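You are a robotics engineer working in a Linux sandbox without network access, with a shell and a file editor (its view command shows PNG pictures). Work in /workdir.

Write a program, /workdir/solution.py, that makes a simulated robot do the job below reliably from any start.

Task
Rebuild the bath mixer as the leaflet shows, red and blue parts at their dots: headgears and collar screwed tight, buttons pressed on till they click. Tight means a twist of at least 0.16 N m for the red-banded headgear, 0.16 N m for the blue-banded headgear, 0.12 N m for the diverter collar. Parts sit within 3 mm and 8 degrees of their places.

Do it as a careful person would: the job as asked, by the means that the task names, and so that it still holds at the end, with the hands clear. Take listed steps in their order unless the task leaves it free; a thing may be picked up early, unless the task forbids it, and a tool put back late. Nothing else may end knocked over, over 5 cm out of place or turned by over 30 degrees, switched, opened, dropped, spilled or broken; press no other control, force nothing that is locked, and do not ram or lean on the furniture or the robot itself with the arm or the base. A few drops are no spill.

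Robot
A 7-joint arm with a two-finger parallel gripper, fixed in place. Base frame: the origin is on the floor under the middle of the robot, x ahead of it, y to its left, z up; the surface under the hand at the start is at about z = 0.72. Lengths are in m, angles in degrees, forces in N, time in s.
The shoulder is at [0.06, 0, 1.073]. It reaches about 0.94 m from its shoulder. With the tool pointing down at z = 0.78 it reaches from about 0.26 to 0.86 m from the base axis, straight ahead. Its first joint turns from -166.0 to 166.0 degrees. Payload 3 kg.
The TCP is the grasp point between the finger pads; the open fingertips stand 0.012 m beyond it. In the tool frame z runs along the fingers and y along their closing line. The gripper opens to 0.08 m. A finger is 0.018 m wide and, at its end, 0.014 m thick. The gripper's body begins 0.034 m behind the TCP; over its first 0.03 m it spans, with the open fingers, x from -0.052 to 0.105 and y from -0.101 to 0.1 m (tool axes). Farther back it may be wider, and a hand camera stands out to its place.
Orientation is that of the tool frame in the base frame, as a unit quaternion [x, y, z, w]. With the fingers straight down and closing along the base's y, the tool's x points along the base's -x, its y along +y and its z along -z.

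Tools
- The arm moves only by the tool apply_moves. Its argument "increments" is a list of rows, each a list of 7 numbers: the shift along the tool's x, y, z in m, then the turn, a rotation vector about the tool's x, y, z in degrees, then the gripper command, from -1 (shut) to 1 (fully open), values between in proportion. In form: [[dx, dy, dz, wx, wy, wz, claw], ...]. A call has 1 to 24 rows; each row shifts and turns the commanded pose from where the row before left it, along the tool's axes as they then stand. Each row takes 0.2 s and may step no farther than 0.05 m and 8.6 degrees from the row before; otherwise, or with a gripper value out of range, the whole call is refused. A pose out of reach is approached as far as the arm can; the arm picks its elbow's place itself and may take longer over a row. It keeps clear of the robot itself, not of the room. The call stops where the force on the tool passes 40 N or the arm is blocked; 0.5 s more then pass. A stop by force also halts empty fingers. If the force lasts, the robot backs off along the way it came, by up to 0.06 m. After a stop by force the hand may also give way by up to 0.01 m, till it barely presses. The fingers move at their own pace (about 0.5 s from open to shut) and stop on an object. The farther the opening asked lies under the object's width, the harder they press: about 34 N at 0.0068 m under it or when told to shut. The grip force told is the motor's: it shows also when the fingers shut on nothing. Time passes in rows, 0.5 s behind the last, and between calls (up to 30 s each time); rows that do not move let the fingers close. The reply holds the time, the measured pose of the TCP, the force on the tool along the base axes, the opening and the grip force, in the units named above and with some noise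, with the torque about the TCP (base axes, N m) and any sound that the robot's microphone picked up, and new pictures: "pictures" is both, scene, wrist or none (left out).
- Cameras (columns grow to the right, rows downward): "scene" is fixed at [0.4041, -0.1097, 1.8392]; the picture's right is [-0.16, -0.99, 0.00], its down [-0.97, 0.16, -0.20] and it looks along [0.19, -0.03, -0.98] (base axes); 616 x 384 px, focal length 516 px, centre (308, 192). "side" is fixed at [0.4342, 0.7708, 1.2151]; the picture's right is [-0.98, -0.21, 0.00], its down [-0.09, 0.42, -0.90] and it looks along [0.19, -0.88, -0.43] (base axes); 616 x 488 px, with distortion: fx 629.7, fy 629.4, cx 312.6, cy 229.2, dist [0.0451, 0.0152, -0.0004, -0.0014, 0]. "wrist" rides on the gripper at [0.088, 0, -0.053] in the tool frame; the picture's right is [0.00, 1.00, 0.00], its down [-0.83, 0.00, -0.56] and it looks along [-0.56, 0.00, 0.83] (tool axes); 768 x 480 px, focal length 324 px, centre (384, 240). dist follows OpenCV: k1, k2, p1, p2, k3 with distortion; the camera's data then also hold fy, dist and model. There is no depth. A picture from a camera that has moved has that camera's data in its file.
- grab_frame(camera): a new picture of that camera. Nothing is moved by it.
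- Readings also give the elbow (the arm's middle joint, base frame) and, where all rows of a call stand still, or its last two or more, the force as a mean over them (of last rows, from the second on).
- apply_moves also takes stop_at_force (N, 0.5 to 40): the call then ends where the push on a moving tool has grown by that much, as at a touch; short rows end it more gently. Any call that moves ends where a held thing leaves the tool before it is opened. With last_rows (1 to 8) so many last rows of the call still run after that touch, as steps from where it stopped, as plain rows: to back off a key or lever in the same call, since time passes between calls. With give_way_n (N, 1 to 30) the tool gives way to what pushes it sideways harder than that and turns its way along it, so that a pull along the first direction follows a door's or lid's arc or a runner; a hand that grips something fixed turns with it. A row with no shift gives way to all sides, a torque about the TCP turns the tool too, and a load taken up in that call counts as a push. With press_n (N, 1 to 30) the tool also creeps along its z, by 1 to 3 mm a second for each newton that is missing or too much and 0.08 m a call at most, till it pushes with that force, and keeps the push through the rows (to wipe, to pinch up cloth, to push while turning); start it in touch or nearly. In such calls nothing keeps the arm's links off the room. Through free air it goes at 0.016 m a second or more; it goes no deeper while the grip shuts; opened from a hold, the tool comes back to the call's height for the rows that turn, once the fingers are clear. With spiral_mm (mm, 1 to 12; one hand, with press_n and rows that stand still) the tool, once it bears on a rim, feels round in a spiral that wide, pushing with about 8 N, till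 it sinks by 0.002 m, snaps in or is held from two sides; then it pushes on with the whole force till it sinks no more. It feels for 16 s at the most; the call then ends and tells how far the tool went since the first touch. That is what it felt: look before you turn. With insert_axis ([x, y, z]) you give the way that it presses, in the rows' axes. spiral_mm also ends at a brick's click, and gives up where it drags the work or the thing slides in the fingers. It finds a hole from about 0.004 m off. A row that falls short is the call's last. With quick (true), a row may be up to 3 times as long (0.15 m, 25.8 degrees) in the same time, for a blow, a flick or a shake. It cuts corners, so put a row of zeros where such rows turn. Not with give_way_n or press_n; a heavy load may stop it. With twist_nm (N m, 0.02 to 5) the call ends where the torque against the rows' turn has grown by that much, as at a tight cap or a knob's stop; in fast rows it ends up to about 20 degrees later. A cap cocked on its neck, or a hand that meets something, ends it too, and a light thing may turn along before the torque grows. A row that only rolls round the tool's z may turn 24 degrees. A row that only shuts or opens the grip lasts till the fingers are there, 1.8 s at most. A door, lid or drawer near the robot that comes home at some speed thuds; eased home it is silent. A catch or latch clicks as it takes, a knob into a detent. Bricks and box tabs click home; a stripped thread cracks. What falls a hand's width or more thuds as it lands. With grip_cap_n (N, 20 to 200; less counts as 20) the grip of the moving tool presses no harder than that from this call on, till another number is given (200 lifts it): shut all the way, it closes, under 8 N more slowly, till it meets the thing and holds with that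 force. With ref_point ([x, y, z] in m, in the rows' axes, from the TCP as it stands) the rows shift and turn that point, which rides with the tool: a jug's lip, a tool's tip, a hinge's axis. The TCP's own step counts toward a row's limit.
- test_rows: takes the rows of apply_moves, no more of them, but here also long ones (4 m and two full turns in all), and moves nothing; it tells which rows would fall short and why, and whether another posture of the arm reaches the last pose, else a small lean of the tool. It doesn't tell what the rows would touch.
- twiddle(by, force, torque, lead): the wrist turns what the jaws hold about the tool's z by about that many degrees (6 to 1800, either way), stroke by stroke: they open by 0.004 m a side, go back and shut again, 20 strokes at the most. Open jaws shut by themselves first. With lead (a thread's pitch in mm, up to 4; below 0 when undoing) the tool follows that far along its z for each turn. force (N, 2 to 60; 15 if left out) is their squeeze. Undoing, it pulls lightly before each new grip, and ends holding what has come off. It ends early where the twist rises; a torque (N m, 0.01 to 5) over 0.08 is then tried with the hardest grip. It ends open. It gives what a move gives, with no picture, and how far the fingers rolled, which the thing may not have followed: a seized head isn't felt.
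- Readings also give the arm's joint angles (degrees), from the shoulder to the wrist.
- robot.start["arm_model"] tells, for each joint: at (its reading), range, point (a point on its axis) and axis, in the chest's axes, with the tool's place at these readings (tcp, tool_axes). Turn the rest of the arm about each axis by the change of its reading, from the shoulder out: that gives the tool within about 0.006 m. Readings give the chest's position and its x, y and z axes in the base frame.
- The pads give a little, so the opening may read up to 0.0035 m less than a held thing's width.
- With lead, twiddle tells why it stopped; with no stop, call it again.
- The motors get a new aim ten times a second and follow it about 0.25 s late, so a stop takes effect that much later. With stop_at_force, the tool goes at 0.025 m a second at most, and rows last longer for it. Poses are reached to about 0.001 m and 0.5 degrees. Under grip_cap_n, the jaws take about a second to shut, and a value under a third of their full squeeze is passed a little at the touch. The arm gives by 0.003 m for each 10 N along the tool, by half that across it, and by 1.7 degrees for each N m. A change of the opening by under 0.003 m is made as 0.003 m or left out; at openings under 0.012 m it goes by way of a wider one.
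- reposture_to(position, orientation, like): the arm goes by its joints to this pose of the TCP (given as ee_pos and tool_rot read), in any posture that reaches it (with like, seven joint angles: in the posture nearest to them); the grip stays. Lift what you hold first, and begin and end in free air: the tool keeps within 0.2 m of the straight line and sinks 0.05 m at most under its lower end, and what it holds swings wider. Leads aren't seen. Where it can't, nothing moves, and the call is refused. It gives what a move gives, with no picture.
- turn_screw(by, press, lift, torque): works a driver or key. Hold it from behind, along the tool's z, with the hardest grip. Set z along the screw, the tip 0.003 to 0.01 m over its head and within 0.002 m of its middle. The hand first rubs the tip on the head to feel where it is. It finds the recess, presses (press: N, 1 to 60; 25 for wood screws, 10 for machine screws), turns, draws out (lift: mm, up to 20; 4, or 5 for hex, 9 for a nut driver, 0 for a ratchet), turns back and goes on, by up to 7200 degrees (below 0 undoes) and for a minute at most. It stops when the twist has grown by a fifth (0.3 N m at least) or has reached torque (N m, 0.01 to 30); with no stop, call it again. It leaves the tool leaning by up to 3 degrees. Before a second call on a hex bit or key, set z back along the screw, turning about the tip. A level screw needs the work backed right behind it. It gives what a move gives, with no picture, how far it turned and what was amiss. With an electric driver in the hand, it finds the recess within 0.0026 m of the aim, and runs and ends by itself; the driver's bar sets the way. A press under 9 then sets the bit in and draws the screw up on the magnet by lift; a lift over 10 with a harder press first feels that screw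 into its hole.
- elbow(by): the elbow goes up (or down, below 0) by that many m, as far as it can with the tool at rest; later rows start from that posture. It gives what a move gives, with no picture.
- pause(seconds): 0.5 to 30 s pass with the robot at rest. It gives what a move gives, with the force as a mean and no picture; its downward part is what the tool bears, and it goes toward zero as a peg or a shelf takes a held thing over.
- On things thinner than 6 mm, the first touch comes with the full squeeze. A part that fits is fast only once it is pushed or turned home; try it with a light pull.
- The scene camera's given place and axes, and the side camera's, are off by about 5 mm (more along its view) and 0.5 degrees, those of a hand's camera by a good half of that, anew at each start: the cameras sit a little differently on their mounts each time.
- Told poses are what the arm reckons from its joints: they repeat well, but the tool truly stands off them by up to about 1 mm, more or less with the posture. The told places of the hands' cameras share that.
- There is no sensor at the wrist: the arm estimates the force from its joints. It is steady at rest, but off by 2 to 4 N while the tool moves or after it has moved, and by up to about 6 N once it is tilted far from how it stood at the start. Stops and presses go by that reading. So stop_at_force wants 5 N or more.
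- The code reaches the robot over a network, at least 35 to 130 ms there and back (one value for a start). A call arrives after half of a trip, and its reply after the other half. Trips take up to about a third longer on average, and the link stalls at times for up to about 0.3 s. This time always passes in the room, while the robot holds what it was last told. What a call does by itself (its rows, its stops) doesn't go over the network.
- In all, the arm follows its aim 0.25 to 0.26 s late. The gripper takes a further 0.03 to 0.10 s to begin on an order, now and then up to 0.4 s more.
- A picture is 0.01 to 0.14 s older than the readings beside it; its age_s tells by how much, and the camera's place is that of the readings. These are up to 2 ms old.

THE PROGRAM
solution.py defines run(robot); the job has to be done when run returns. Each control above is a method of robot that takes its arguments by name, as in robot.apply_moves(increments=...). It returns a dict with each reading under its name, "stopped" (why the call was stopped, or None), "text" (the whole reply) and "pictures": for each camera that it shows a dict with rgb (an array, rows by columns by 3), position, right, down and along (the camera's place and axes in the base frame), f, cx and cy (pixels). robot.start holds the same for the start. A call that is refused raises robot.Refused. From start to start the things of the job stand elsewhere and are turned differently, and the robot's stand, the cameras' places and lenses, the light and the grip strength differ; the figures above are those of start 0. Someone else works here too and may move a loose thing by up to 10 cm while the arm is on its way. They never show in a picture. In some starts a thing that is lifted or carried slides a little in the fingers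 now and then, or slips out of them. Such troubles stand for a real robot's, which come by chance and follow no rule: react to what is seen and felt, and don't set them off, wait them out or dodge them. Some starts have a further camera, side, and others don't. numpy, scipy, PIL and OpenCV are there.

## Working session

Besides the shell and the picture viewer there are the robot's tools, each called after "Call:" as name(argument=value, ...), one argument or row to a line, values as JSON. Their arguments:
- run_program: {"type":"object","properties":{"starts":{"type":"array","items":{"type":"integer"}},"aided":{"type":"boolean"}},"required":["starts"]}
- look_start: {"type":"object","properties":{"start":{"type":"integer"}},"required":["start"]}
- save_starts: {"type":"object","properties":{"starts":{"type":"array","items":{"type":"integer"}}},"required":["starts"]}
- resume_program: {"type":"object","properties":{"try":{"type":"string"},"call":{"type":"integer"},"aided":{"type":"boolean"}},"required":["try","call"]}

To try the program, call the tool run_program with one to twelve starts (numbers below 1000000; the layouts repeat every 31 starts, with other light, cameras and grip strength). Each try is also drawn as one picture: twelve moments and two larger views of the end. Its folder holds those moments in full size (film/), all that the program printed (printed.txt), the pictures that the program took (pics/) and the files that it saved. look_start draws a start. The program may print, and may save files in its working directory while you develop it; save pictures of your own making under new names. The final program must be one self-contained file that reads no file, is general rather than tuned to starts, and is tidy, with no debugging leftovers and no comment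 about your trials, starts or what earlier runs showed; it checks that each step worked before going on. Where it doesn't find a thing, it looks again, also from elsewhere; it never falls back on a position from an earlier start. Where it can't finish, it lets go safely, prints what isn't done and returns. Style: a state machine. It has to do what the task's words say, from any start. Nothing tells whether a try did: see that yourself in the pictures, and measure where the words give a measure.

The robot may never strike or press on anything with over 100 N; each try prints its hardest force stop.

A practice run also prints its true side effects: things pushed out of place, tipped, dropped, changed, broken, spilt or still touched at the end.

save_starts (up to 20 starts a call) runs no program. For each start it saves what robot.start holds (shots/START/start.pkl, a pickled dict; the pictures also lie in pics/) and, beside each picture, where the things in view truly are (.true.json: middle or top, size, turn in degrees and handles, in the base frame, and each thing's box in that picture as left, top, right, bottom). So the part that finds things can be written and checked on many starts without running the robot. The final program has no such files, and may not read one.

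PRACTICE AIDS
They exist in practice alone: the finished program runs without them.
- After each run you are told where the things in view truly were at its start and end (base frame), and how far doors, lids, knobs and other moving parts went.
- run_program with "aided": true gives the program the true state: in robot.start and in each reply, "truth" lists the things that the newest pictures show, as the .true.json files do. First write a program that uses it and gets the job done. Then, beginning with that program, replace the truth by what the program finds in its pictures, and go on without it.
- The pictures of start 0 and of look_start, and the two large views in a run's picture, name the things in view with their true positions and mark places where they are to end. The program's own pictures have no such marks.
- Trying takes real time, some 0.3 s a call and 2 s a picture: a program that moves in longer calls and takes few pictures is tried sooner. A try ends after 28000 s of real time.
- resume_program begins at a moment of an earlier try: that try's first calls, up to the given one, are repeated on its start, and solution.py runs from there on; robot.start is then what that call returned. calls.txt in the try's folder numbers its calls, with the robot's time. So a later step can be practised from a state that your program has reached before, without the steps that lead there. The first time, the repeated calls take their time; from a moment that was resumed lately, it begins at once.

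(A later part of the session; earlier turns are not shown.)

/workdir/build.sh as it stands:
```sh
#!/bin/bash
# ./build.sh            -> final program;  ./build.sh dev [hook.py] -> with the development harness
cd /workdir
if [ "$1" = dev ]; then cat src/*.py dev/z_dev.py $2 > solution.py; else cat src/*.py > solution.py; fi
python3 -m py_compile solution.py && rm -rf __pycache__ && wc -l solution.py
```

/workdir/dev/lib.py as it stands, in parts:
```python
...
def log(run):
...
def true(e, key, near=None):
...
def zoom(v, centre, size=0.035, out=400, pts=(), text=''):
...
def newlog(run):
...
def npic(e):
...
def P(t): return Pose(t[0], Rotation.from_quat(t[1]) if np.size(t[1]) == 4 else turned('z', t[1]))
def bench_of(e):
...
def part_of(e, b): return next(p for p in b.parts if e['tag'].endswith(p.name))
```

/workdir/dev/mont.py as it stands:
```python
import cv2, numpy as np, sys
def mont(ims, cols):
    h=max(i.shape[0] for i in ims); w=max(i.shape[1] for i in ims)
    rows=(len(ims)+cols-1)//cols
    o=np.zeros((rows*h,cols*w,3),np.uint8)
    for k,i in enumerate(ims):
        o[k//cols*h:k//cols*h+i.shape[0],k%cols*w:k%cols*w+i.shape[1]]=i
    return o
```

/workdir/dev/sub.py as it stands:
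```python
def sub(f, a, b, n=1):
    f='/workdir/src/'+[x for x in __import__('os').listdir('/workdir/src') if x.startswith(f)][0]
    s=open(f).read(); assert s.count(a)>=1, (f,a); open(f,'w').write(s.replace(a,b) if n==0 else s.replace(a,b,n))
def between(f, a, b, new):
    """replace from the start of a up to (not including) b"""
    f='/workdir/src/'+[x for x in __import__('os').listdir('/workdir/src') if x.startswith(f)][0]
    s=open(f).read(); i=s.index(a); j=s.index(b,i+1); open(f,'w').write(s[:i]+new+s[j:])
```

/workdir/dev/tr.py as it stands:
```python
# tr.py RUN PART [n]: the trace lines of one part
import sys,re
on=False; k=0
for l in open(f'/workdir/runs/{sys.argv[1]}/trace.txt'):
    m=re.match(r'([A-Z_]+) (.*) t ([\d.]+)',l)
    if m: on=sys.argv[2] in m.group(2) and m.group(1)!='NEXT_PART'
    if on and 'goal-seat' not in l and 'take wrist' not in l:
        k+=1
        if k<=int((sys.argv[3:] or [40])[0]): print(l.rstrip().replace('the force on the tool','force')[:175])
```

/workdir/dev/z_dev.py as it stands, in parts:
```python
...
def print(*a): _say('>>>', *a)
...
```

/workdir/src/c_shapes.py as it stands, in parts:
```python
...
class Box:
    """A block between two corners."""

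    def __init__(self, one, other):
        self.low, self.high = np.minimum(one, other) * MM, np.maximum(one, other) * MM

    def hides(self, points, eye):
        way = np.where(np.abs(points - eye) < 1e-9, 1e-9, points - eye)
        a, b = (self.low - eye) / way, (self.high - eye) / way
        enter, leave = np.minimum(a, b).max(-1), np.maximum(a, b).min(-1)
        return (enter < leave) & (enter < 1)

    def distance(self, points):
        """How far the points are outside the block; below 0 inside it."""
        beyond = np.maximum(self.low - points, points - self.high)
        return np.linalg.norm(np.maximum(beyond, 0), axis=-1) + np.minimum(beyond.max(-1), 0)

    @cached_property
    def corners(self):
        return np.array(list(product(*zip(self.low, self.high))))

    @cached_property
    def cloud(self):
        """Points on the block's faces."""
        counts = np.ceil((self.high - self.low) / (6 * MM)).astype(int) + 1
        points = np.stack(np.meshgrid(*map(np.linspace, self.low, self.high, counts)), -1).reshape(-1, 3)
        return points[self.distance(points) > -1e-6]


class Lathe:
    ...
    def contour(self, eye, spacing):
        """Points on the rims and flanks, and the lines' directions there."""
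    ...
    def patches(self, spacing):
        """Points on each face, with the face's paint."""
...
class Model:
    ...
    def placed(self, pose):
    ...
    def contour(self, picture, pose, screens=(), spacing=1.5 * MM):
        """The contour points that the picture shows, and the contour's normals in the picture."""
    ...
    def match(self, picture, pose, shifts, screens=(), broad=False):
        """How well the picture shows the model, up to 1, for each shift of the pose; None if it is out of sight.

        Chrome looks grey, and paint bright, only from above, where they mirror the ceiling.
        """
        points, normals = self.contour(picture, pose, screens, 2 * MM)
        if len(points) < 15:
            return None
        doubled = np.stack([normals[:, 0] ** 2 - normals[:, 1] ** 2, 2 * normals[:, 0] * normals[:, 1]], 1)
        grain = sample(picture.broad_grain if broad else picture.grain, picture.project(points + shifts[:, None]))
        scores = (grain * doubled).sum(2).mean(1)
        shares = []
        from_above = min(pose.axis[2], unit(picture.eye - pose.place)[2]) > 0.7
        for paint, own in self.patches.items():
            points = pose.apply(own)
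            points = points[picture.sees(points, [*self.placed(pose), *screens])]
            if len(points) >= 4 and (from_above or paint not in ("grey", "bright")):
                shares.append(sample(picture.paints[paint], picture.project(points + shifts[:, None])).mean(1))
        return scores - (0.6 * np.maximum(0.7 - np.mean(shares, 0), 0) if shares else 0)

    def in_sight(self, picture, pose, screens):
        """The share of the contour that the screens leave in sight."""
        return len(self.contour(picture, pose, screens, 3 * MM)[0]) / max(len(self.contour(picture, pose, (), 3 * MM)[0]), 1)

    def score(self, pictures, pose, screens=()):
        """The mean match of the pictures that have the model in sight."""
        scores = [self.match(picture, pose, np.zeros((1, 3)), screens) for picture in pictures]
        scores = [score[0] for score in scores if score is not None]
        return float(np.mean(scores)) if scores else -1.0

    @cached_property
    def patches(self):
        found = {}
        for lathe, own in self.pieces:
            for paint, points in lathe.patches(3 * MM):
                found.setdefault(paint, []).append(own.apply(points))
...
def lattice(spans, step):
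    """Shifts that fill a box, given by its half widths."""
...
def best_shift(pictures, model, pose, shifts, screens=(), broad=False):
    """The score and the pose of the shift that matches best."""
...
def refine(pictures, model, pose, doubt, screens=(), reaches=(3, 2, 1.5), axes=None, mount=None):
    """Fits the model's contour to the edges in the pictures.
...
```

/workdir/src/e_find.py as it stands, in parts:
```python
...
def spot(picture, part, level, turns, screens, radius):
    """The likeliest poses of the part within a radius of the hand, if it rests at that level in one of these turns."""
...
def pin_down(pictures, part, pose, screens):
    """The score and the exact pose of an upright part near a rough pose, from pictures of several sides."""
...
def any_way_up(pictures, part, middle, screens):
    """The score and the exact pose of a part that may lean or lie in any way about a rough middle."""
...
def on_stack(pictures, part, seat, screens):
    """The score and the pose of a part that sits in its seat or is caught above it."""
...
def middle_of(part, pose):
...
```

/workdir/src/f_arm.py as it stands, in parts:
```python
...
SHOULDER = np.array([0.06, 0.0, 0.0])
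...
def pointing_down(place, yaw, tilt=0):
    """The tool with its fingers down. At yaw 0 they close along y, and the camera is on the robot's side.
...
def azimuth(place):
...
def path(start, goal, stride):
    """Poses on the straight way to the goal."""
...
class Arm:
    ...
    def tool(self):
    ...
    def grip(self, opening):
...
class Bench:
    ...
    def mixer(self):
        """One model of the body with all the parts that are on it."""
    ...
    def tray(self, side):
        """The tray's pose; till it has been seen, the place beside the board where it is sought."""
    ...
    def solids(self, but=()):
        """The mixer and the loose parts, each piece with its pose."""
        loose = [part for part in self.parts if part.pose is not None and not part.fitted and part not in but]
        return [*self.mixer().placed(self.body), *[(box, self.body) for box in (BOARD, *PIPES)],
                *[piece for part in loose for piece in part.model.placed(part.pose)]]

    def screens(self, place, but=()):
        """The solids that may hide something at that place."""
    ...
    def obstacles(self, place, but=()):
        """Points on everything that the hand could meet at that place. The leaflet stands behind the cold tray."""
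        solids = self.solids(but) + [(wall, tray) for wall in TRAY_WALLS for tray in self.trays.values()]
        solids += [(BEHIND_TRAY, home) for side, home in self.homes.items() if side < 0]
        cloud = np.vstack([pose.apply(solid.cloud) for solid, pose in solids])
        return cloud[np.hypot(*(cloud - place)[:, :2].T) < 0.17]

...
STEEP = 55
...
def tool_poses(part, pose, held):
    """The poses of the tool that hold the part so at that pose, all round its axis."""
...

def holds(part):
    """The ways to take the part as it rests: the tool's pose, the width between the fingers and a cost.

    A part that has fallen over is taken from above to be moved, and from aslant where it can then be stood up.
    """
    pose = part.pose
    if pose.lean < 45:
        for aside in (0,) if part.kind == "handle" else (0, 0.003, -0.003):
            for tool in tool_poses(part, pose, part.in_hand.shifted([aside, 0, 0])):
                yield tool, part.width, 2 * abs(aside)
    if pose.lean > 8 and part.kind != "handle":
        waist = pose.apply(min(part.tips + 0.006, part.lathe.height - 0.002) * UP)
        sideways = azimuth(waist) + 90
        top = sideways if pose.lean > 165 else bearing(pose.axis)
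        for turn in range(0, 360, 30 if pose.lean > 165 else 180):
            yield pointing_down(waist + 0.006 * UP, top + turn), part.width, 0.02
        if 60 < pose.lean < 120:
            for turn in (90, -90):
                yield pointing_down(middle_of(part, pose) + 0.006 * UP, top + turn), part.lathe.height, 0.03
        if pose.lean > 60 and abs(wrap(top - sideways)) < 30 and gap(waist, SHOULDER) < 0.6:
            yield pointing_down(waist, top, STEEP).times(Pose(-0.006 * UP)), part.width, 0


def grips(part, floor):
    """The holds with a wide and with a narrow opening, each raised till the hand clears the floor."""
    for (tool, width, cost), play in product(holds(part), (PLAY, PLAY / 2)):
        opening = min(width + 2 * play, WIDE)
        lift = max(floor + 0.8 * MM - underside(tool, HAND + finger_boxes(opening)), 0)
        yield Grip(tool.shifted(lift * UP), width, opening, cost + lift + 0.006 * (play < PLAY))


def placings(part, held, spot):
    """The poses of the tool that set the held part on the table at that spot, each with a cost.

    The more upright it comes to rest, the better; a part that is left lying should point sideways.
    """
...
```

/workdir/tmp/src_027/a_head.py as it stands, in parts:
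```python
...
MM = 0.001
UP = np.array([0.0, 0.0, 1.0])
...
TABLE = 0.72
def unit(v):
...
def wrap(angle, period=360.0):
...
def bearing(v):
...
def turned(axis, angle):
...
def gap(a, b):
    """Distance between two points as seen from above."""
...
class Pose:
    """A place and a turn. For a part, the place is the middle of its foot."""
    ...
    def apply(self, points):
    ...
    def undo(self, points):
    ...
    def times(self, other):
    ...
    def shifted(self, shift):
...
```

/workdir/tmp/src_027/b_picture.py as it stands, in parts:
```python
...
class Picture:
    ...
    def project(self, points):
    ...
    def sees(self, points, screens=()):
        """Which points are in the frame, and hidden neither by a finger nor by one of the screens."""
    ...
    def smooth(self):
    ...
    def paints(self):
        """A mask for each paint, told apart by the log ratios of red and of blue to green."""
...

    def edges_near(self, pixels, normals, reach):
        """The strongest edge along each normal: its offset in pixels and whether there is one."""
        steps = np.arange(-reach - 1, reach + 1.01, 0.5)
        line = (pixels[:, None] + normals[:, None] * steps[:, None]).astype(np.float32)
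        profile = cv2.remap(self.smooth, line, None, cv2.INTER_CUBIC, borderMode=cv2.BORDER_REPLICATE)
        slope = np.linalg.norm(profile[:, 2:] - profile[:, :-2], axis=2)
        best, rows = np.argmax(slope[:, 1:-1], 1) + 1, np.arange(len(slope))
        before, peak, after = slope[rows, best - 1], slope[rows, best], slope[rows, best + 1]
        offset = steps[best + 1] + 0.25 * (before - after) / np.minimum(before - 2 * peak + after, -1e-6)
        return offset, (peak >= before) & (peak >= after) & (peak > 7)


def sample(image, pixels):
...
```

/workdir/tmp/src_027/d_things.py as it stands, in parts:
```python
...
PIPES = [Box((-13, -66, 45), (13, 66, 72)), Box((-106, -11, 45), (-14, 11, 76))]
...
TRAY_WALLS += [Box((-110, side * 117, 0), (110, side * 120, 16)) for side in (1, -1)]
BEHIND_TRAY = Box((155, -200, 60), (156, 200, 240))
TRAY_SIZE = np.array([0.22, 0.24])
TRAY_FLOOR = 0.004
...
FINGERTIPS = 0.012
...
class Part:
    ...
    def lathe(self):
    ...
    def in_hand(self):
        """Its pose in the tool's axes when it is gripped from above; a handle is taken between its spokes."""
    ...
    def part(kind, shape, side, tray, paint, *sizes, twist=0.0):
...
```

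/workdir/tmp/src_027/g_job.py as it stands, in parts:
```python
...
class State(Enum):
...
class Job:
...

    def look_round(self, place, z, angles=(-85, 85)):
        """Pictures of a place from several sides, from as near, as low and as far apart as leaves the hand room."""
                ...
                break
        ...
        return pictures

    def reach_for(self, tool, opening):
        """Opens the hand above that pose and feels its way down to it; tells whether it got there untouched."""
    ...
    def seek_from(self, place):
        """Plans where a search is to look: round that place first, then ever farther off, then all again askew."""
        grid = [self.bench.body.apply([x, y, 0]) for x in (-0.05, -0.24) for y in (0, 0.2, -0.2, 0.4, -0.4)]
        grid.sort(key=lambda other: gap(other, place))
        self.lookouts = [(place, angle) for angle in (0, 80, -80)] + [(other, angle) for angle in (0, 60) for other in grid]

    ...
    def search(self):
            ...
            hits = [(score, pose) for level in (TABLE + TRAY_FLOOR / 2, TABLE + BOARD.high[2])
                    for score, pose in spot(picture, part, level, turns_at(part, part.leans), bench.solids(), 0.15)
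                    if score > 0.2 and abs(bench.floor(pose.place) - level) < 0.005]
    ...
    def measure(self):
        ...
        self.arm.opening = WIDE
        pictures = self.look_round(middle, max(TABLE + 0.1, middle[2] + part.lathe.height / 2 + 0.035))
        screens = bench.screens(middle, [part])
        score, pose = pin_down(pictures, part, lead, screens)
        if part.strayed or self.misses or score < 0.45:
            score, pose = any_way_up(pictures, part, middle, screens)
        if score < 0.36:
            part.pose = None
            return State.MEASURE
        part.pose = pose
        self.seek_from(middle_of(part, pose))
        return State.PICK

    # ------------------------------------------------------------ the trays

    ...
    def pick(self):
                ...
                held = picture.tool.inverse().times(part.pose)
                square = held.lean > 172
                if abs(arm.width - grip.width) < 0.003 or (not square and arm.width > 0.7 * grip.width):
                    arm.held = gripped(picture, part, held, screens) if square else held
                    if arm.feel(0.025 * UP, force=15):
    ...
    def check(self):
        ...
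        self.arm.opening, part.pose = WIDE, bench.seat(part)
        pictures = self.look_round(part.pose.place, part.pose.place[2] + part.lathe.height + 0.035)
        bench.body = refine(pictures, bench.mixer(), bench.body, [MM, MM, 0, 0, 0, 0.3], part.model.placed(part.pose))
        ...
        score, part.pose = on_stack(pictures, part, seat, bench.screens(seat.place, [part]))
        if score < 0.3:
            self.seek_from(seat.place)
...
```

View /workdir/tmp/m1.png

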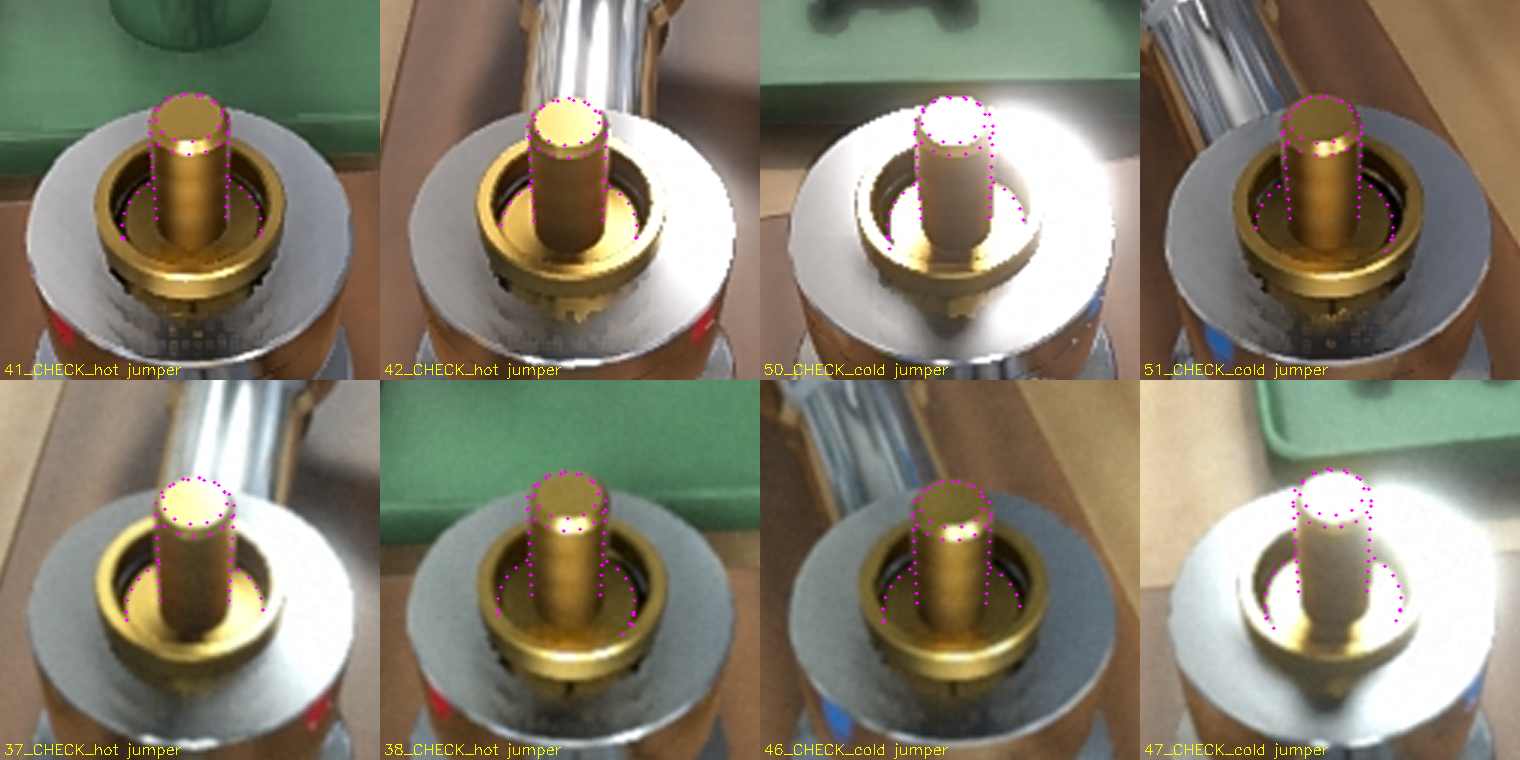

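```bash
cd /workdir && ./py - <<'EOF'
from sub import *
sub('b','''    def edges_near(''','''    @cached_property
    def glare(self):
        """A mask of the burnt-out patches with their haloes, where no paint can be told."""
        burnt = cv2.erode((self.smooth.min(2) > 235).astype(np.uint8), np.ones((5, 5), np.uint8))
        return cv2.dilate(burnt, np.ones((31, 31), np.uint8))

    def edges_near(''')
sub('c','''                shares.append(sample(picture.paints[paint], picture.project(points + shifts[:, None])).mean(1))
''','''                shares.append(sample(picture.paints[paint] | picture.glare, picture.project(points + shifts[:, None])).mean(1))
''')
EOF
cat > dev/ev_all.py <<'EOF'
# scores of the true poses in every logged picture, by state and kind
from lib import *
from multiprocessing import Pool
def one(run):
    out=[]; L=newlog(run)
    for i,e in enumerate(L):
        st=e['tag'].split('_')[1]
        if st not in ('MEASURE','PICK','CHECK','CARRY') or 'BODY' in e['tag']: continue
        b=bench_of(e); p=part_of(e,b); v=npic(e); t=true(e,p.kind,None if p.pose is None else p.pose.place)
        if st=='CARRY':
            if e['held'] is None: continue
            scr=p.model.placed(v.tool.times(P(e['held'])))+[(box,b.body) for box in PIPES]
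            body=refine([v],b.mixer(),b.body,[MM,MM,0,0,0,.5],scr); out.append((st,p.kind,b.mixer().score([v],body,scr),1,v.glare.mean(),run,e['tag'])); continue
        if t is None or p.pose is None or t['tilt']>5 or np.linalg.norm(middle_of(p,p.pose)-t['centre'])>0.004: continue
        if st=='PICK' and L[i-1]['tag'].split('_')[1]=='PICK': continue
        scr=b.screens(p.pose.place,[p]); pose=p.pose
        if p.kind=='handle': pose=Pose(pose.place,turned('z',t['yaw']))
        s,pp=best_shift([v],p.model,pose,lattice([.002,.002,.001 if st!='PICK' else 0],.5*MM),scr)
        out.append((st,p.kind,s,p.model.in_sight(v,pp,scr),v.glare.mean(),run,e['tag']))
    return out
if __name__=='__main__':
    runs=sorted(os.path.basename(os.path.dirname(p)) for pat in sys.argv[1:] for p in glob.glob(f'/workdir/runs/{pat}/log.pkl'))
    R=[r for o in Pool(2).map(one,runs) for r in o]
    for k in sorted({r[:2] for r in R}):
        Q=sorted((r for r in R if r[:2]==k),key=lambda r:r[2]); s=np.array([r[2] for r in Q])
        print(*k,len(s),'min %.2f p3 %.2f med %.2f'%(s.min(),np.percentile(s,3),np.median(s)),'sight %.2f'%min(r[3] for r in Q),'|',' '.join('%s:%s'%(r[5],r[6].split('_')[0]) for r in Q[:2]))
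    print('glare share max %.2f mean %.3f'%(max(r[4] for r in R),np.mean([r[4] for r in R])))
EOF
time ./py dev/ev_all.py '022_*' '027_*' '028_*'
```

```text
CARRY button 38 min 0.44 p3 0.44 med 0.51 sight 1.00 | 027_start10:134 027_start27:143
CARRY collar 27 min 0.60 p3 0.64 med 0.74 sight 1.00 | 027_start10:26 022_start10:26
CARRY handle 41 min 0.55 p3 0.57 med 0.62 sight 1.00 | 027_start19:117 027_start27:107
CARRY headgear 48 min 0.61 p3 0.62 med 0.68 sight 1.00 | 027_start27:79 027_start28:84
CARRY jumper 54 min 0.62 p3 0.63 med 0.70 sight 1.00 | 022_start9:43 027_start27:43
CARRY piston 30 min 0.76 p3 0.77 med 0.83 sight 1.00 | 028_start17:16 028_start16:15
CARRY ring 48 min 0.55 p3 0.60 med 0.66 sight 1.00 | 027_start27:61 027_start10:62
CARRY shroud 48 min 0.59 p3 0.59 med 0.66 sight 1.00 | 027_start10:89 027_start10:98
CHECK button 76 min 0.65 p3 0.66 med 0.76 sight 1.00 | 027_start10:128 027_start27:132
CHECK collar 54 min 0.42 p3 0.47 med 0.58 sight 0.87 | 027_start15:28 028_start17:29
CHECK handle 76 min 0.41 p3 0.42 med 0.50 sight 0.86 | 022_start3:116 028_start2:154
CHECK headgear 96 min 0.65 p3 0.68 med 0.79 sight 1.00 | 027_start10:83 027_start27:82
CHECK jumper 108 min 0.28 p3 0.42 med 0.60 sight 0.55 | 022_start11:45 022_start22:45
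CHECK piston 56 min 0.51 p3 0.54 med 0.63 sight 0.56 | 028_start1:17 027_start10:18
CHECK ring 96 min 0.68 p3 0.73 med 0.82 sight 0.63 | 027_start6:63 027_start27:64
CHECK shroud 94 min 0.49 p3 0.55 med 0.69 sight 0.86 | 022_start22:100 027_start8:99
MEASURE button 84 min 0.70 p3 0.76 med 0.88 sight 1.00 | 027_start10:131 027_start28:135
MEASURE collar 56 min 0.61 p3 0.63 med 0.69 sight 1.00 | 027_start27:22 027_start5:23
MEASURE handle 144 min 0.52 p3 0.55 med 0.61 sight 1.00 | 027_start27:112 027_start19:104
MEASURE headgear 100 min 0.63 p3 0.76 med 0.84 sight 1.00 | 027_start27:76 027_start28:76
MEASURE jumper 112 min 0.65 p3 0.67 med 0.77 sight 1.00 | 027_start28:39 022_start10:40
MEASURE piston 68 min 0.69 p3 0.71 med 0.77 sight 1.00 | 027_start27:12 028_start16:12
MEASURE ring 96 min 0.91 p3 0.92 med 0.94 sight 1.00 | 027_start27:58 027_start23:59
MEASURE shroud 98 min 0.32 p3 0.45 med 0.66 sight 1.00 | 027_start15:94 027_start23:95
PICK button 41 min 0.38 p3 0.39 med 0.66 sight 1.00 | 027_start27:137 022_start11:132
PICK collar 28 min 0.60 p3 0.62 med 0.69 sight 0.91 | 027_start27:23 027_start10:24
PICK handle 72 min 0.43 p3 0.45 med 0.51 sight 1.00 | 027_start10:105 022_start19:130
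PICK headgear 52 min 0.61 p3 0.65 med 0.73 sight 1.00 | 028_start0:75 027_start6:68
PICK jumper 56 min 0.58 p3 0.61 med 0.69 sight 1.00 | 027_start27:32 027_start27:41
PICK piston 35 min 0.53 p3 0.60 med 0.67 sight 0.79 | 022_start14:19 027_start27:13
PICK ring 49 min 0.74 p3 0.76 med 0.81 sight 1.00 | 027_start27:59 027_start30:50
PICK shroud 50 min 0.36 p3 0.52 med 0.59 sight 1.00 | 022_start5:96 027_start5:96
glare share max 0.25 mean 0.019
real	1m56.240s
user	3m34.704s
sys	0m12.139s
```

```bash
cd /workdir && ./py - <<'EOF'
from lib import *
ims=[]
for run,n in (('027_start15',94),('027_start23',95),('022_start5',96),('022_start11',45),('022_start22',45),('027_start15',28),('022_start3',116),('027_start27',137)):
        L=newlog(run)
        e=L[n]; v=npic(e); b=bench_of(e); p=part_of(e,b); pose=p.pose; scr=b.screens(pose.place,[p])
        if p.kind=='handle': pose=Pose(pose.place,turned('z',true(e,'handle',pose.place)['yaw']))
        sc,pp=best_shift([v],p.model,pose,lattice([0.002,0.002,0.001],.5*MM),scr)
        sh={}
        for paint,own in p.model.patches.items():
            pts=pp.apply(own); pts=pts[v.sees(pts,p.model.placed(pp)+scr)]
            if len(pts)>=4: sh[paint]=(len(pts),round(float(sample(v.paints[paint]|v.glare,v.project(pts)[None]).mean()),2), v.rgb[tuple(v.project(pts).round().astype(int).T[::-1])].mean(0).round())
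        print(e['tag'],round(sc,2),sh,round(unit(v.eye-pp.place)[2],2))
        ims.append(zoom(v,middle_of(p,pose),0.035,out=380,pts=[(p.model.contour(v,pp,scr,spacing=.003)[0],(255,0,255))],text=e['tag']))
cv2.imwrite('tmp/m1.png',mont(ims,4))
EOF
```

```text
94_MEASURE_cold shroud 0.32 {'grey': (34, 1.0, array([216., 220., 224.]))} 0.86
95_MEASURE_cold shroud 0.34 {'grey': (34, 1.0, array([253., 254., 254.]))} 0.86
96_PICK_cold shroud 0.56 {'grey': (34, 1.0, array([149., 149., 147.]))} 0.68
45_CHECK_cold jumper 0.28 {'brass': (47, 0.02, array([152., 138., 114.]))} 0.8
45_CHECK_cold jumper 0.39 {'brass': (45, 0.93, array([97., 69., 29.]))} 0.81
28_CHECK_diverter collar 0.42 {'grey': (50, 1.0, array([130., 133., 134.]))} 0.88
116_CHECK_cold handle 0.41 {'grey': (13, 1.0, array([240., 241., 242.]))} 0.77
137_PICK_cold button 0.39 {'blue': (73, 0.55, array([38., 49., 59.])), 'bright': (6, 0.0, array([42., 54., 74.]))} 0.62
```

View /workdir/tmp/m1.png

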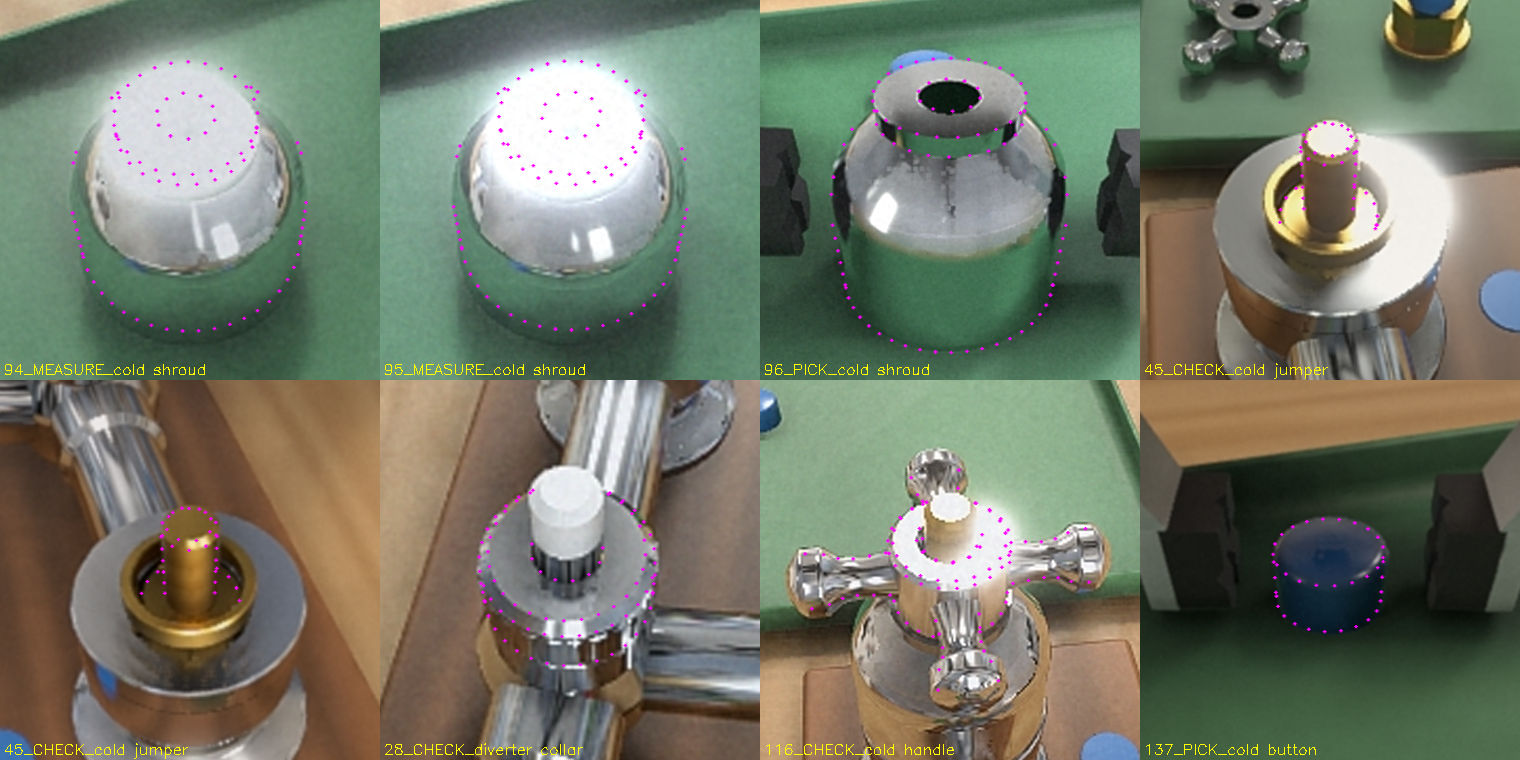

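```bash
cd /workdir && python3 dev/tr.py 028_start0 "cold shroud" 34 | tail -27; echo; python3 dev/tr.py 028_start12 "cold handle" 26 | tail -19; ./py - <<'EOF'
from lib import *
ims=[]
for run,key in (('028_start16','diverter collar'),('028_start0','cold shroud'),('028_start12','cold handle'),('028_start4','diverter piston')):
    L=newlog(run); i=next(i for i,e in enumerate(L) if 'SEARCH_'+key in e['tag'])
    for n in (i,i+1):
        e=L[n]; v=npic(e); b=bench_of(e); p=part_of(e,b); t=true(L[i+1],p.kind)
        ims.append(zoom(v,t['centre'],0.11 if n==i else 0.05,out=380,text=e['tag']))
cv2.imwrite('tmp/m1.png',mont(ims,4))
EOF
```

```text
CARRY cold shroud t 1054.5
    stop  thud F [0.0, -0.1, -2.7] T -0.21 wrist -16 w 47.3 z 0.9046 foot 165.1
INJECT cold shroud far
>>> The cold shroud slipped out of the fingers.
SEARCH cold shroud t 1060.4
    leads #120 ['err [ 155.6 -101.1    0.1] tilt 131 yaw 107.0 lean 90', 'err [ 202.2 -124.7   -0.9] tilt 131 yaw 107.0 lean 130']
MEASURE cold shroud t 1062.3
    pin #122 0.11 z 13.3 lean 90.0 yaw 32.1 err [ 163.5 -105.   -10.7] tilt 131 yaw 107.0
    any #122 0.37 z 40.2 lean 131.4 yaw 2.5 err [ 150.9 -106.3    3.9] tilt 131 yaw 107.0
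PICK cold shroud t 1073.9
    grip wrist 31 tilt 0 open 59 cost 20.0 room 9.4
SEARCH cold shroud t 1098.5
    leads #124 ['err [ 292.8 -115.5   -0.9] tilt 131 yaw 107.0 lean 130', 'err [ 291.3 -141.5   -0.9] tilt 131 yaw 107.0 lean 130']
MEASURE cold shroud t 1102.5
    pin #126 0.31 z 42.6 lean 130.0 yaw -9.9 err [ 285.7 -118.3    6.7] tilt 131 yaw 107.0
    any #126 0.65 z 23.1 lean 44.4 yaw -9.7 err [ 282.3 -118.7   12.3] tilt 131 yaw 107.0
PICK cold shroud t 1121.4
    grip None
SEARCH cold shroud t 1121.4
    leads #127 ['err [ 235.3 -166.5   -0.9] tilt 131 yaw 107.0 lean 130', 'err [ 295.2 -112.7   -0.9] tilt 131 yaw 107.0 lean 130']
MEASURE cold shroud t 1133.2
    pin #129 0.10 z 41.2 lean 130.0 yaw -12.9 err [ 242.9 -174.2    5.3] tilt 131 yaw 107.0
    any #129 0.57 z 29.0 lean 147.2 yaw -12.0 err [ 235.5 -155.3  -10.5] tilt 131 yaw 107.0
PICK cold shroud t 1147.1
    grip None
SEARCH cold shroud t 1147.1
    leads #130 ['err [ 299.2 -184.4    0.1] tilt 131 yaw 107.0 lean 90', 'err [311.7 -80.7  -0.9] tilt 131 yaw 107.0 lean 130']

CARRY cold handle t 1361.9
    stop  thud F [1.8, -0.1, 0.9] T -0.23 wrist 7 w 36.5 z 0.8982 foot 165.4
INJECT cold handle far
>>> The cold handle slipped out of the fingers.
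SEARCH cold handle t 1367.5
    leads #151 ['err [  2.5  -3.  -10. ] tilt 52 yaw 1.0 lean 0']
MEASURE cold handle t 1374.6
    pin #153 0.25 z -1.1 lean 0.0 yaw 40.1 err [  0.4  -0.8 -13.1] tilt 52 yaw 1.0
    any #153 0.53 z 14.6 lean 56.9 yaw -37.5 err [-0.6  0.2 -1. ] tilt 52 yaw 1.0
PICK cold handle t 1381.4
    grip None
SEARCH cold handle t 1381.4
    leads #155 ['err [  2.  -2. -10.] tilt 52 yaw 1.0 lean 0']
MEASURE cold handle t 1402.3
    pin #157 0.26 z -1.2 lean 0.0 yaw 41.2 err [  0.8  -0.7 -13.2] tilt 52 yaw 1.0
    any #157 0.53 z 14.2 lean 56.8 yaw -35.4 err [-0.2  0.  -1.4] tilt 52 yaw 1.0
PICK cold handle t 1409.1
    grip None
SEARCH cold handle t 1409.1
```

View /workdir/tmp/m1.png

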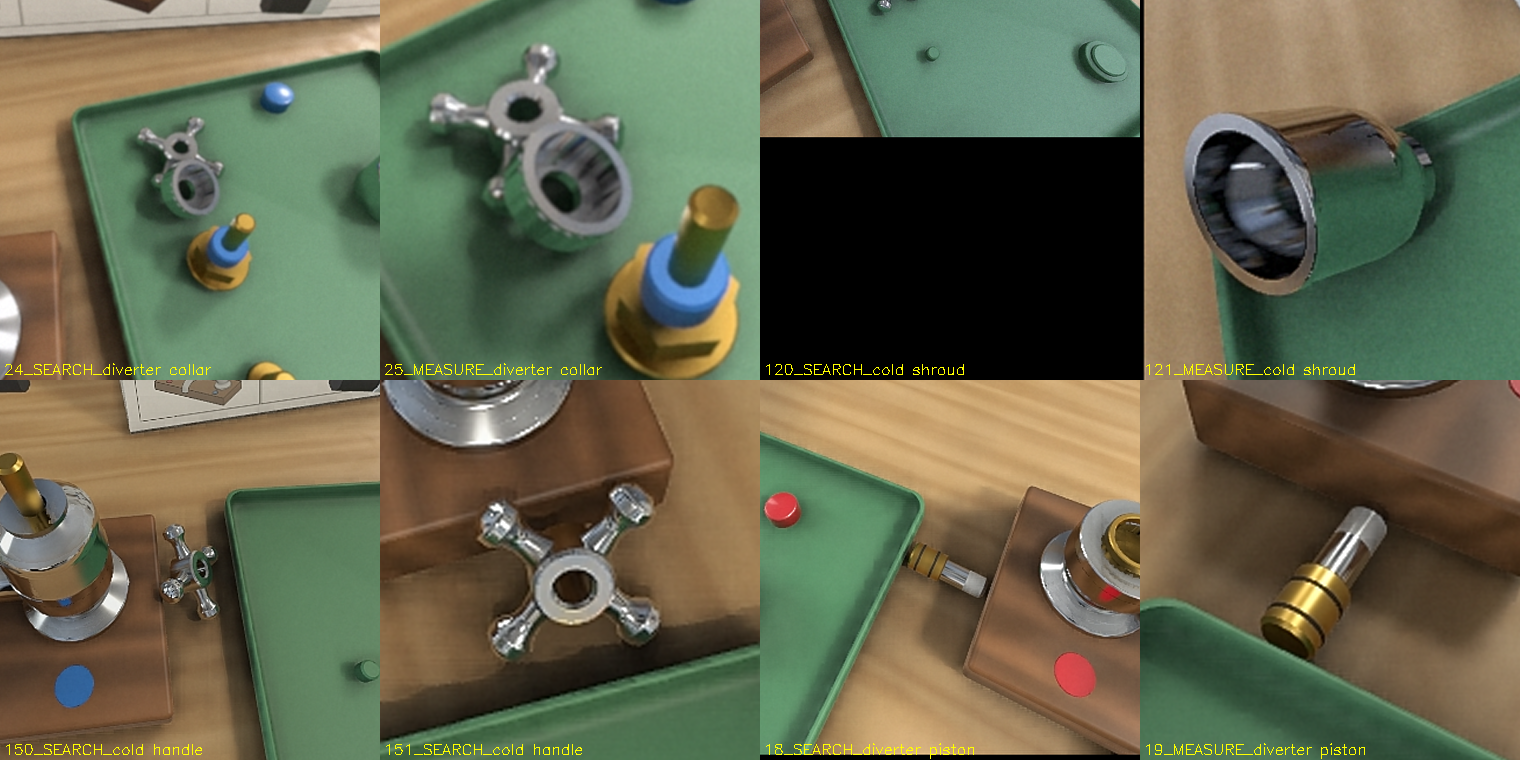

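```bash
cd /workdir && ./py - <<'EOF'
from sub import *
sub('b','''        burnt = cv2.erode((self.smooth.min(2) > 235).astype(np.uint8), np.ones((5, 5), np.uint8))
        return cv2.dilate(burnt, np.ones((31, 31), np.uint8))
''','''        white = self.smooth.min(2)
        burnt = (white > max(0.94 * np.percentile(white, 99.9), 195)).astype(np.uint8)
        return cv2.dilate(cv2.erode(burnt, np.ones((5, 5), np.uint8)), np.ones((31, 31), np.uint8))
''')
sub('c','''                shares.append(sample(picture.paints[paint] | picture.glare, picture.project(points + shifts[:, None])).mean(1))
''','''                pixels = picture.project(points + shifts[:, None])
                shares.append(sample(picture.paints[paint] | picture.glare, pixels).mean(1))
''')
between('c','    def in_sight(','    @cached_property\n    def patches','''    def in_sight(self, picture, pose, screens):
        """The share of the contour that the screens leave in sight."""
        left, whole = (len(self.contour(picture, pose, each, 3 * MM)[0]) for each in (screens, ()))
        return left / max(whole, 1)

    def score(self, pictures, pose, screens=()):
        """The mean match of the pictures. One in which the model is mostly hidden counts for little."""
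        scores = [(self.match(picture, pose, np.zeros((1, 3)), screens), self.in_sight(picture, pose, screens))
                  for picture in pictures]
        return float(np.mean([0 if score is None else score[0] * min(share / 0.5, 1) for score, share in scores]))

    def cloud(self, pose):
        return np.vstack([own.apply(lathe.cloud) for lathe, own in self.placed(pose)])

''')
sub('d','''BEHIND_TRAY = Box((155, -200, 60), (156, 200, 240))
''','''LEAFLET = [Box((155, -200, 60), (156, 200, 240)), Box((140, -200, 0), (300, 200, 8))]
''')
sub('f','''        """The mixer and the loose parts, each piece with its pose."""''','''        """The mixer, the loose parts and the leaflet behind the cold tray, each piece with its pose."""''')
sub('f','''                *[piece for part in loose for piece in part.model.placed(part.pose)]]
''','''                *[piece for part in loose for piece in part.model.placed(part.pose)],
                *[(box, self.homes.get(-1) or self.tray(-1)) for box in LEAFLET]]
''')
sub('f','''        """Points on everything that the hand could meet at that place. The leaflet stands behind the cold tray."""''','''        """Points on everything that the hand could meet at that place."""''')
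sub('f','''        solids += [(BEHIND_TRAY, home) for side, home in self.homes.items() if side < 0]
''','')
between('f','def holds(part):','def grips(','''def holds(part):
    """The ways to take the part as it rests: the tool's pose, the width between the fingers and a cost.

    A part that has fallen over is taken from above to be moved, and from aslant where it can then be stood up.
    """
    pose = part.pose
    if pose.lean < 45:
        for aside in (0,) if part.kind == "handle" else (0, 0.003, -0.003):
            for tool in tool_poses(part, pose, part.in_hand.shifted([aside, 0, 0])):
                yield tool, part.width, 2 * abs(aside)
    if pose.lean > 8:
        yield from snatches(part)
    if pose.lean > 60 and part.kind != "handle":
        waist = pose.apply(min(part.tips + 0.006, part.lathe.height - 0.002) * UP)
        sideways = azimuth(waist) + 90
        top = sideways if pose.lean > 165 else bearing(pose.axis)
        for turn in (0, 180):
            yield pointing_down(waist + 0.006 * UP, top + turn), part.width, 0.015
        if abs(wrap(top - sideways)) < 30 and gap(waist, SHOULDER) < 0.6:
            yield pointing_down(waist, top, STEEP).times(Pose(-0.006 * UP)), part.width, 0


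def snatches(part):
    """Holds from all sides on whatever the fingers meet; they serve to fetch a part out of a tight spot."""
    cloud, middle = part.model.cloud(part.pose), middle_of(part, part.pose)
    for yaw, tilt, aside, short in product(range(0, 360, 15), (0, 25, -25), (0, 0.008, -0.008), (0.006, 0.012)):
        tool = pointing_down(middle, yaw, tilt).times(Pose([aside, 0, -short]))
        x, y, z = tool.undo(cloud).T
        between = y[(np.abs(x) < 0.008) & (z < FINGERTIPS - 0.002)]
        if len(between) > 10 and z.min() > -0.03:
            centred = tool.times(Pose([0, (between.max() + between.min()) / 2, 0]))
            yield centred, np.ptp(between), 0.015 + 0.3 * np.ptp(between) + 0.5 * (abs(aside) + short) + 1e-4 * abs(tilt)


''')
sub('g','''    def reach_for(self''','''    def inspect(self, place, z, fit):
        """The score and the pose that fit finds in close pictures; if the score is poor, it looks from other sides."""
        found = []
        for angles in ((-85, 85), (-45, 45)):
            found.append(fit(self.look_round(place, z, angles)))
            if found[-1][0] > 0.45:
                break
        return max(found, key=first)

    def reach_for(self''')
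sub('g','''    def look_round(self, place, z, angles=(-85, 85)):''','''    def look_round(self, place, z, angles):''')
sub('g','''        grid = [self.bench.body.apply([x, y, 0]) for x in (-0.05, -0.24) for y in (0, 0.2, -0.2, 0.4, -0.4)]
''','''        grid = [self.bench.body.apply([x, y, 0]) for x in (0.02, -0.12, -0.26) for y in (0, 0.2, -0.2, 0.4, -0.4)]
''')
sub('g','''[(other, angle) for angle in (0, 60) for other in grid]''','''[(other, angle) for angle in (0, 70) for other in grid]''')
sub('g','''bench.solids(), 0.15)''','''bench.solids(), 0.17)''')
between('g','''        pictures = self.look_round(middle, max(''','''    # ------------------------------------------------------------ the trays''','''        screens = bench.screens(middle, [part])

        def fit(pictures):
            score, pose = pin_down(pictures, part, lead, screens)
            return (score, pose) if score > 0.45 and not part.strayed else any_way_up(pictures, part, middle, screens)

        score, pose = self.inspect(middle, max(TABLE + 0.1, middle[2] + part.lathe.height / 2 + 0.035), fit)
        part.pose = pose if score > 0.38 else None
        return State.MEASURE if part.pose is None else State.PICK

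''')
sub('g','''                square = held.lean > 172
                if abs(arm.width - grip.width) < 0.003 or (not square and arm.width > 0.7 * grip.width):
''','''                square = held.lean > 172 and grip.width == part.width
                if abs(arm.width - grip.width) < 0.003 or (not square and arm.width > 0.005):
''')
between('g','''        pictures = self.look_round(part.pose.place, part''','''        if score < 0.3:''','''
        def fit(pictures):
            screens = part.model.placed(part.pose)
            bench.body = refine(pictures, bench.mixer(), bench.body, [MM, MM, 0, 0, 0, 0.3], screens)
            return on_stack(pictures, part, bench.seat(part), bench.screens(part.pose.place, [part]))

        score, part.pose = self.inspect(part.pose.place, part.pose.place[2] + part.lathe.height + 0.035, fit)
        seat = bench.seat(part)
''')
EOF
grep -n "misses" src/g_job.py; ./build.sh dev >/dev/null; cat > dev/ev_ghost.py <<'EOF'
# any_way_up on every logged MEASURE of a strayed part: score vs. error
from lib import *
from multiprocessing import Pool
def one(a):
    run,i=a; L=newlog(run); e=L[i]; b=bench_of(e); b.homes=dict(b.trays); p=part_of(e,b); pics=[npic(e),npic(L[i+1])]
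    m=middle_of(p,p.pose); s,pose=any_way_up(pics,p,m,b.screens(m,[p])); t=true(e,p.kind,m)
    return p.kind,s,pose.lean,1000*(pose.place[2]-TABLE),999 if t is None else 1000*np.linalg.norm(middle_of(p,pose)-t['centre']),-1 if t is None else t['tilt'],run,i
if __name__=='__main__':
    J=[]
    for run in sorted(os.path.basename(os.path.dirname(p)) for pat in sys.argv[1:] for p in glob.glob(f'/workdir/runs/{pat}/log.pkl')):
        L=newlog(run); seen=[]; i=1
        while i<len(L)-1:
            e=L[i]
            if '_MEASURE_' in e['tag'] and 'BODY' not in e['tag']:
                b=bench_of(e); p=part_of(e,b); m=middle_of(p,p.pose); t=true(e,p.kind,m)
                if (t is None or t['tilt']>5 or gap(t['centre'],m)>0.015) and not any(gap(m,o)<0.015 for o in seen): J.append((run,i)); seen.append(m)
                i+=1
            i+=1
    for r in sorted(Pool(2).map(one,J)): print('%s %.2f lean %.0f z %.0f err %.0f tilt %d %s %d'%r)
EOF
time ./py dev/ev_ghost.py '028_*'
```

```text
47:        self.misses = []            # the grips that have failed on it
185:        self.visits, self.misses = Counter(), []
306:                           for miss in self.misses)
330:        self.misses.append(grip.tool)
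button 0.68 lean 90 z 10 err 1 tilt 90 028_start2 166
button 0.82 lean 177 z 12 err 999 tilt -1 028_start2 162
collar 0.69 lean 152 z 23 err 2 tilt 151 028_start16 25
handle 0.53 lean 57 z 15 err 1 tilt 52 028_start12 152
handle 0.61 lean 0 z 3 err 1 tilt 180 028_start12 137
headgear 0.62 lean 103 z 21 err 1 tilt 103 028_start12 76
headgear 0.63 lean 104 z 22 err 0 tilt 103 028_start2 82
headgear 0.64 lean 103 z 17 err 1 tilt 103 028_start12 80
headgear 0.65 lean 104 z 18 err 1 tilt 103 028_start2 86
jumper 0.32 lean 27 z 1 err 168 tilt 0 028_start1 59
jumper 0.48 lean 160 z 28 err 173 tilt 0 028_start1 53
jumper 0.51 lean 140 z 30 err 195 tilt 0 028_start17 49
jumper 0.66 lean 166 z 33 err 197 tilt 0 028_start17 52
piston -0.00 lean 0 z -2 err 615 tilt 95 028_start7 34
piston 0.00 lean 0 z 18 err 106 tilt 95 028_start7 21
piston 0.03 lean 39 z -16 err 570 tilt 95 028_start7 32
piston 0.12 lean 0 z -11 err 515 tilt 95 028_start7 37
piston 0.47 lean 96 z 10 err 1 tilt 95 028_start4 19
ring 0.93 lean 23 z 11 err 1 tilt 24 028_start2 68
shroud 0.19 lean 92 z 15 err 128 tilt 90 028_start0 98
shroud 0.25 lean 0 z 11 err 7 tilt 90 028_start0 101
shroud 0.33 lean 130 z 32 err 368 tilt 131 028_start0 151
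shroud 0.33 lean 151 z 36 err 313 tilt 131 028_start0 169
shroud 0.35 lean 118 z 43 err 212 tilt 90 028_start0 96
shroud 0.36 lean 37 z 18 err 302 tilt 131 028_start0 125
shroud 0.37 lean 131 z 40 err 185 tilt 131 028_start0 121
shroud 0.42 lean 36 z 16 err 355 tilt 131 028_start0 140
shroud 0.43 lean 33 z 6 err 338 tilt 131 028_start0 166
shroud 0.45 lean 145 z 25 err 318 tilt 131 028_start0 146
shroud 0.48 lean 26 z 12 err 338 tilt 131 028_start0 131
shroud 0.49 lean 128 z 29 err 60 tilt 19 028_start12 116
shroud 0.51 lean 147 z 25 err 350 tilt 131 028_start0 148
shroud 0.51 lean 90 z 25 err 1 tilt 90 028_start0 103
shroud 0.73 lean 147 z 27 err 286 tilt 131 028_start0 128
shroud 0.73 lean 18 z 10 err 1 tilt 19 028_start12 120
real	2m11.961s
user	4m14.016s
sys	0m2.305s
```

```bash
cd /workdir && ./py - <<'EOF'
from lib import *
ims=[]
for run,i in (('028_start17',52),('028_start0',128),('028_start0',148),('028_start12',116)):
    L=newlog(run); e=L[i]; b=bench_of(e); b.homes=dict(b.trays); p=part_of(e,b); pics=[npic(e),npic(L[i+1])]
    m=middle_of(p,p.pose); scr=b.screens(m,[p]); s,pose=any_way_up(pics,p,m,scr)
    for v in pics:
        ims.append(zoom(v,middle_of(p,pose),0.06,out=380,pts=[(p.model.contour(v,pose,scr,spacing=.002)[0],(255,0,255))],text='%s %.2f sight %.2f'%(p.kind,p.model.score([v],pose,scr),p.model.in_sight(v,pose,scr))))
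cv2.imwrite('tmp/m1.png',mont(ims,4))
EOF
python3 dev/tr.py 028_start0 "hot shroud" 60 | cut -c1-150 | sed -n 8,44p
```

```text
CARRY hot shroud t 844.6
INJECT hot shroud tilt
>>> The hot shroud slipped out of the fingers.
SEARCH hot shroud t 849.5
    leads #95 ['err [151.3 130.   -2.9] tilt 90 yaw -4.0 lean 130', 'err [  34.4 -116.7   -1.9] tilt 90 yaw -4.0 lean 90']
MEASURE hot shroud t 851.7
    pin #97 0.16 z 44.5 lean 130.0 yaw -13.0 err [161.  135.4   6.6] tilt 90 yaw -4.0
    any #97 0.35 z 43.3 lean 118.4 yaw -3.7 err [161.3 137.6   8.5] tilt 90 yaw -4.0
MEASURE hot shroud t 862.8
    pin #99 0.07 z 15.8 lean 90.0 yaw -7.0 err [  38.1 -125.9  -10.2] tilt 90 yaw -4.0
    any #99 0.19 z 14.6 lean 91.9 yaw 2.8 err [  35.3 -122.5  -12. ] tilt 90 yaw -4.0
MEASURE hot shroud t 879.0
SEARCH hot shroud t 879.0
    leads #100 ['err [ 16.5 -19.   -1.9] tilt 90 yaw -4.0 lean 90', 'err [ 5.   5.5 -2.9] tilt 90 yaw -4.0 lean 130']
MEASURE hot shroud t 894.0
    pin #102 0.12 z 32.2 lean 90.0 yaw 31.2 err [  5.3 -25.3   6.2] tilt 90 yaw -4.0
    any #102 0.25 z 11.0 lean 0.0 yaw -10.0 err [-0.8 -6.4  3.5] tilt 90 yaw -4.0
MEASURE hot shroud t 903.3
    pin #104 0.19 z 43.7 lean 130.0 yaw 15.4 err [ 3.5 -3.7  5.8] tilt 90 yaw -4.0
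    any #104 0.51 z 24.8 lean 89.5 yaw -14.1 err [ 0.5  0.2 -1.1] tilt 90 yaw -4.0
PICK hot shroud t 918.0
    grip wrist 71 tilt 55 open 59 cost 0.0 room 3.8
    gripped [ 8.3 -0.2 18.7] w 42.0 g 33.9
PUT_DOWN hot shroud t 944.5
    down tilt 29 lean 6 [7.9, 23.2, -24.2, 142.8, 67.7, 41.7, -157.2
MEASURE hot shroud t 961.7
    pin #108 0.56 z -0.5 lean 5.6 yaw -19.9 err [ 0.9 -1.9 -0.1] tilt 0 yaw -56.0
    any #108 0.71 z -0.6 lean 0.2 yaw -10.1 err [ 1.   0.  -0.1] tilt 0 yaw -56.0
PICK hot shroud t 970.4
    grip wrist -1 tilt 0 open 59 cost 0.0 room 76.5
    gripped [ 0.3  0.  21. ] w 41.8 g 33.7
CARRY hot shroud t 992.5
    held #111 0.67 [ 0.3  0.  21. ] lean 0.2 w 41.8 err [ 1.3  0.5 -0.2] tilt 0 yaw -46.0
INSERT hot shroud t 997.3
    held #112 0.65 [ 0.3  0.  21. ] lean 0.2 w 41.8 err [ 1.6  0.6 -0.4] tilt 0 yaw -46.0
CHECK hot shroud t 1014.5
    on_ #114 0.70 z 74.4 lean 0.0 yaw 0.0 err [ 0.5  0.5 -0.1] tilt 0 yaw -46.0
```

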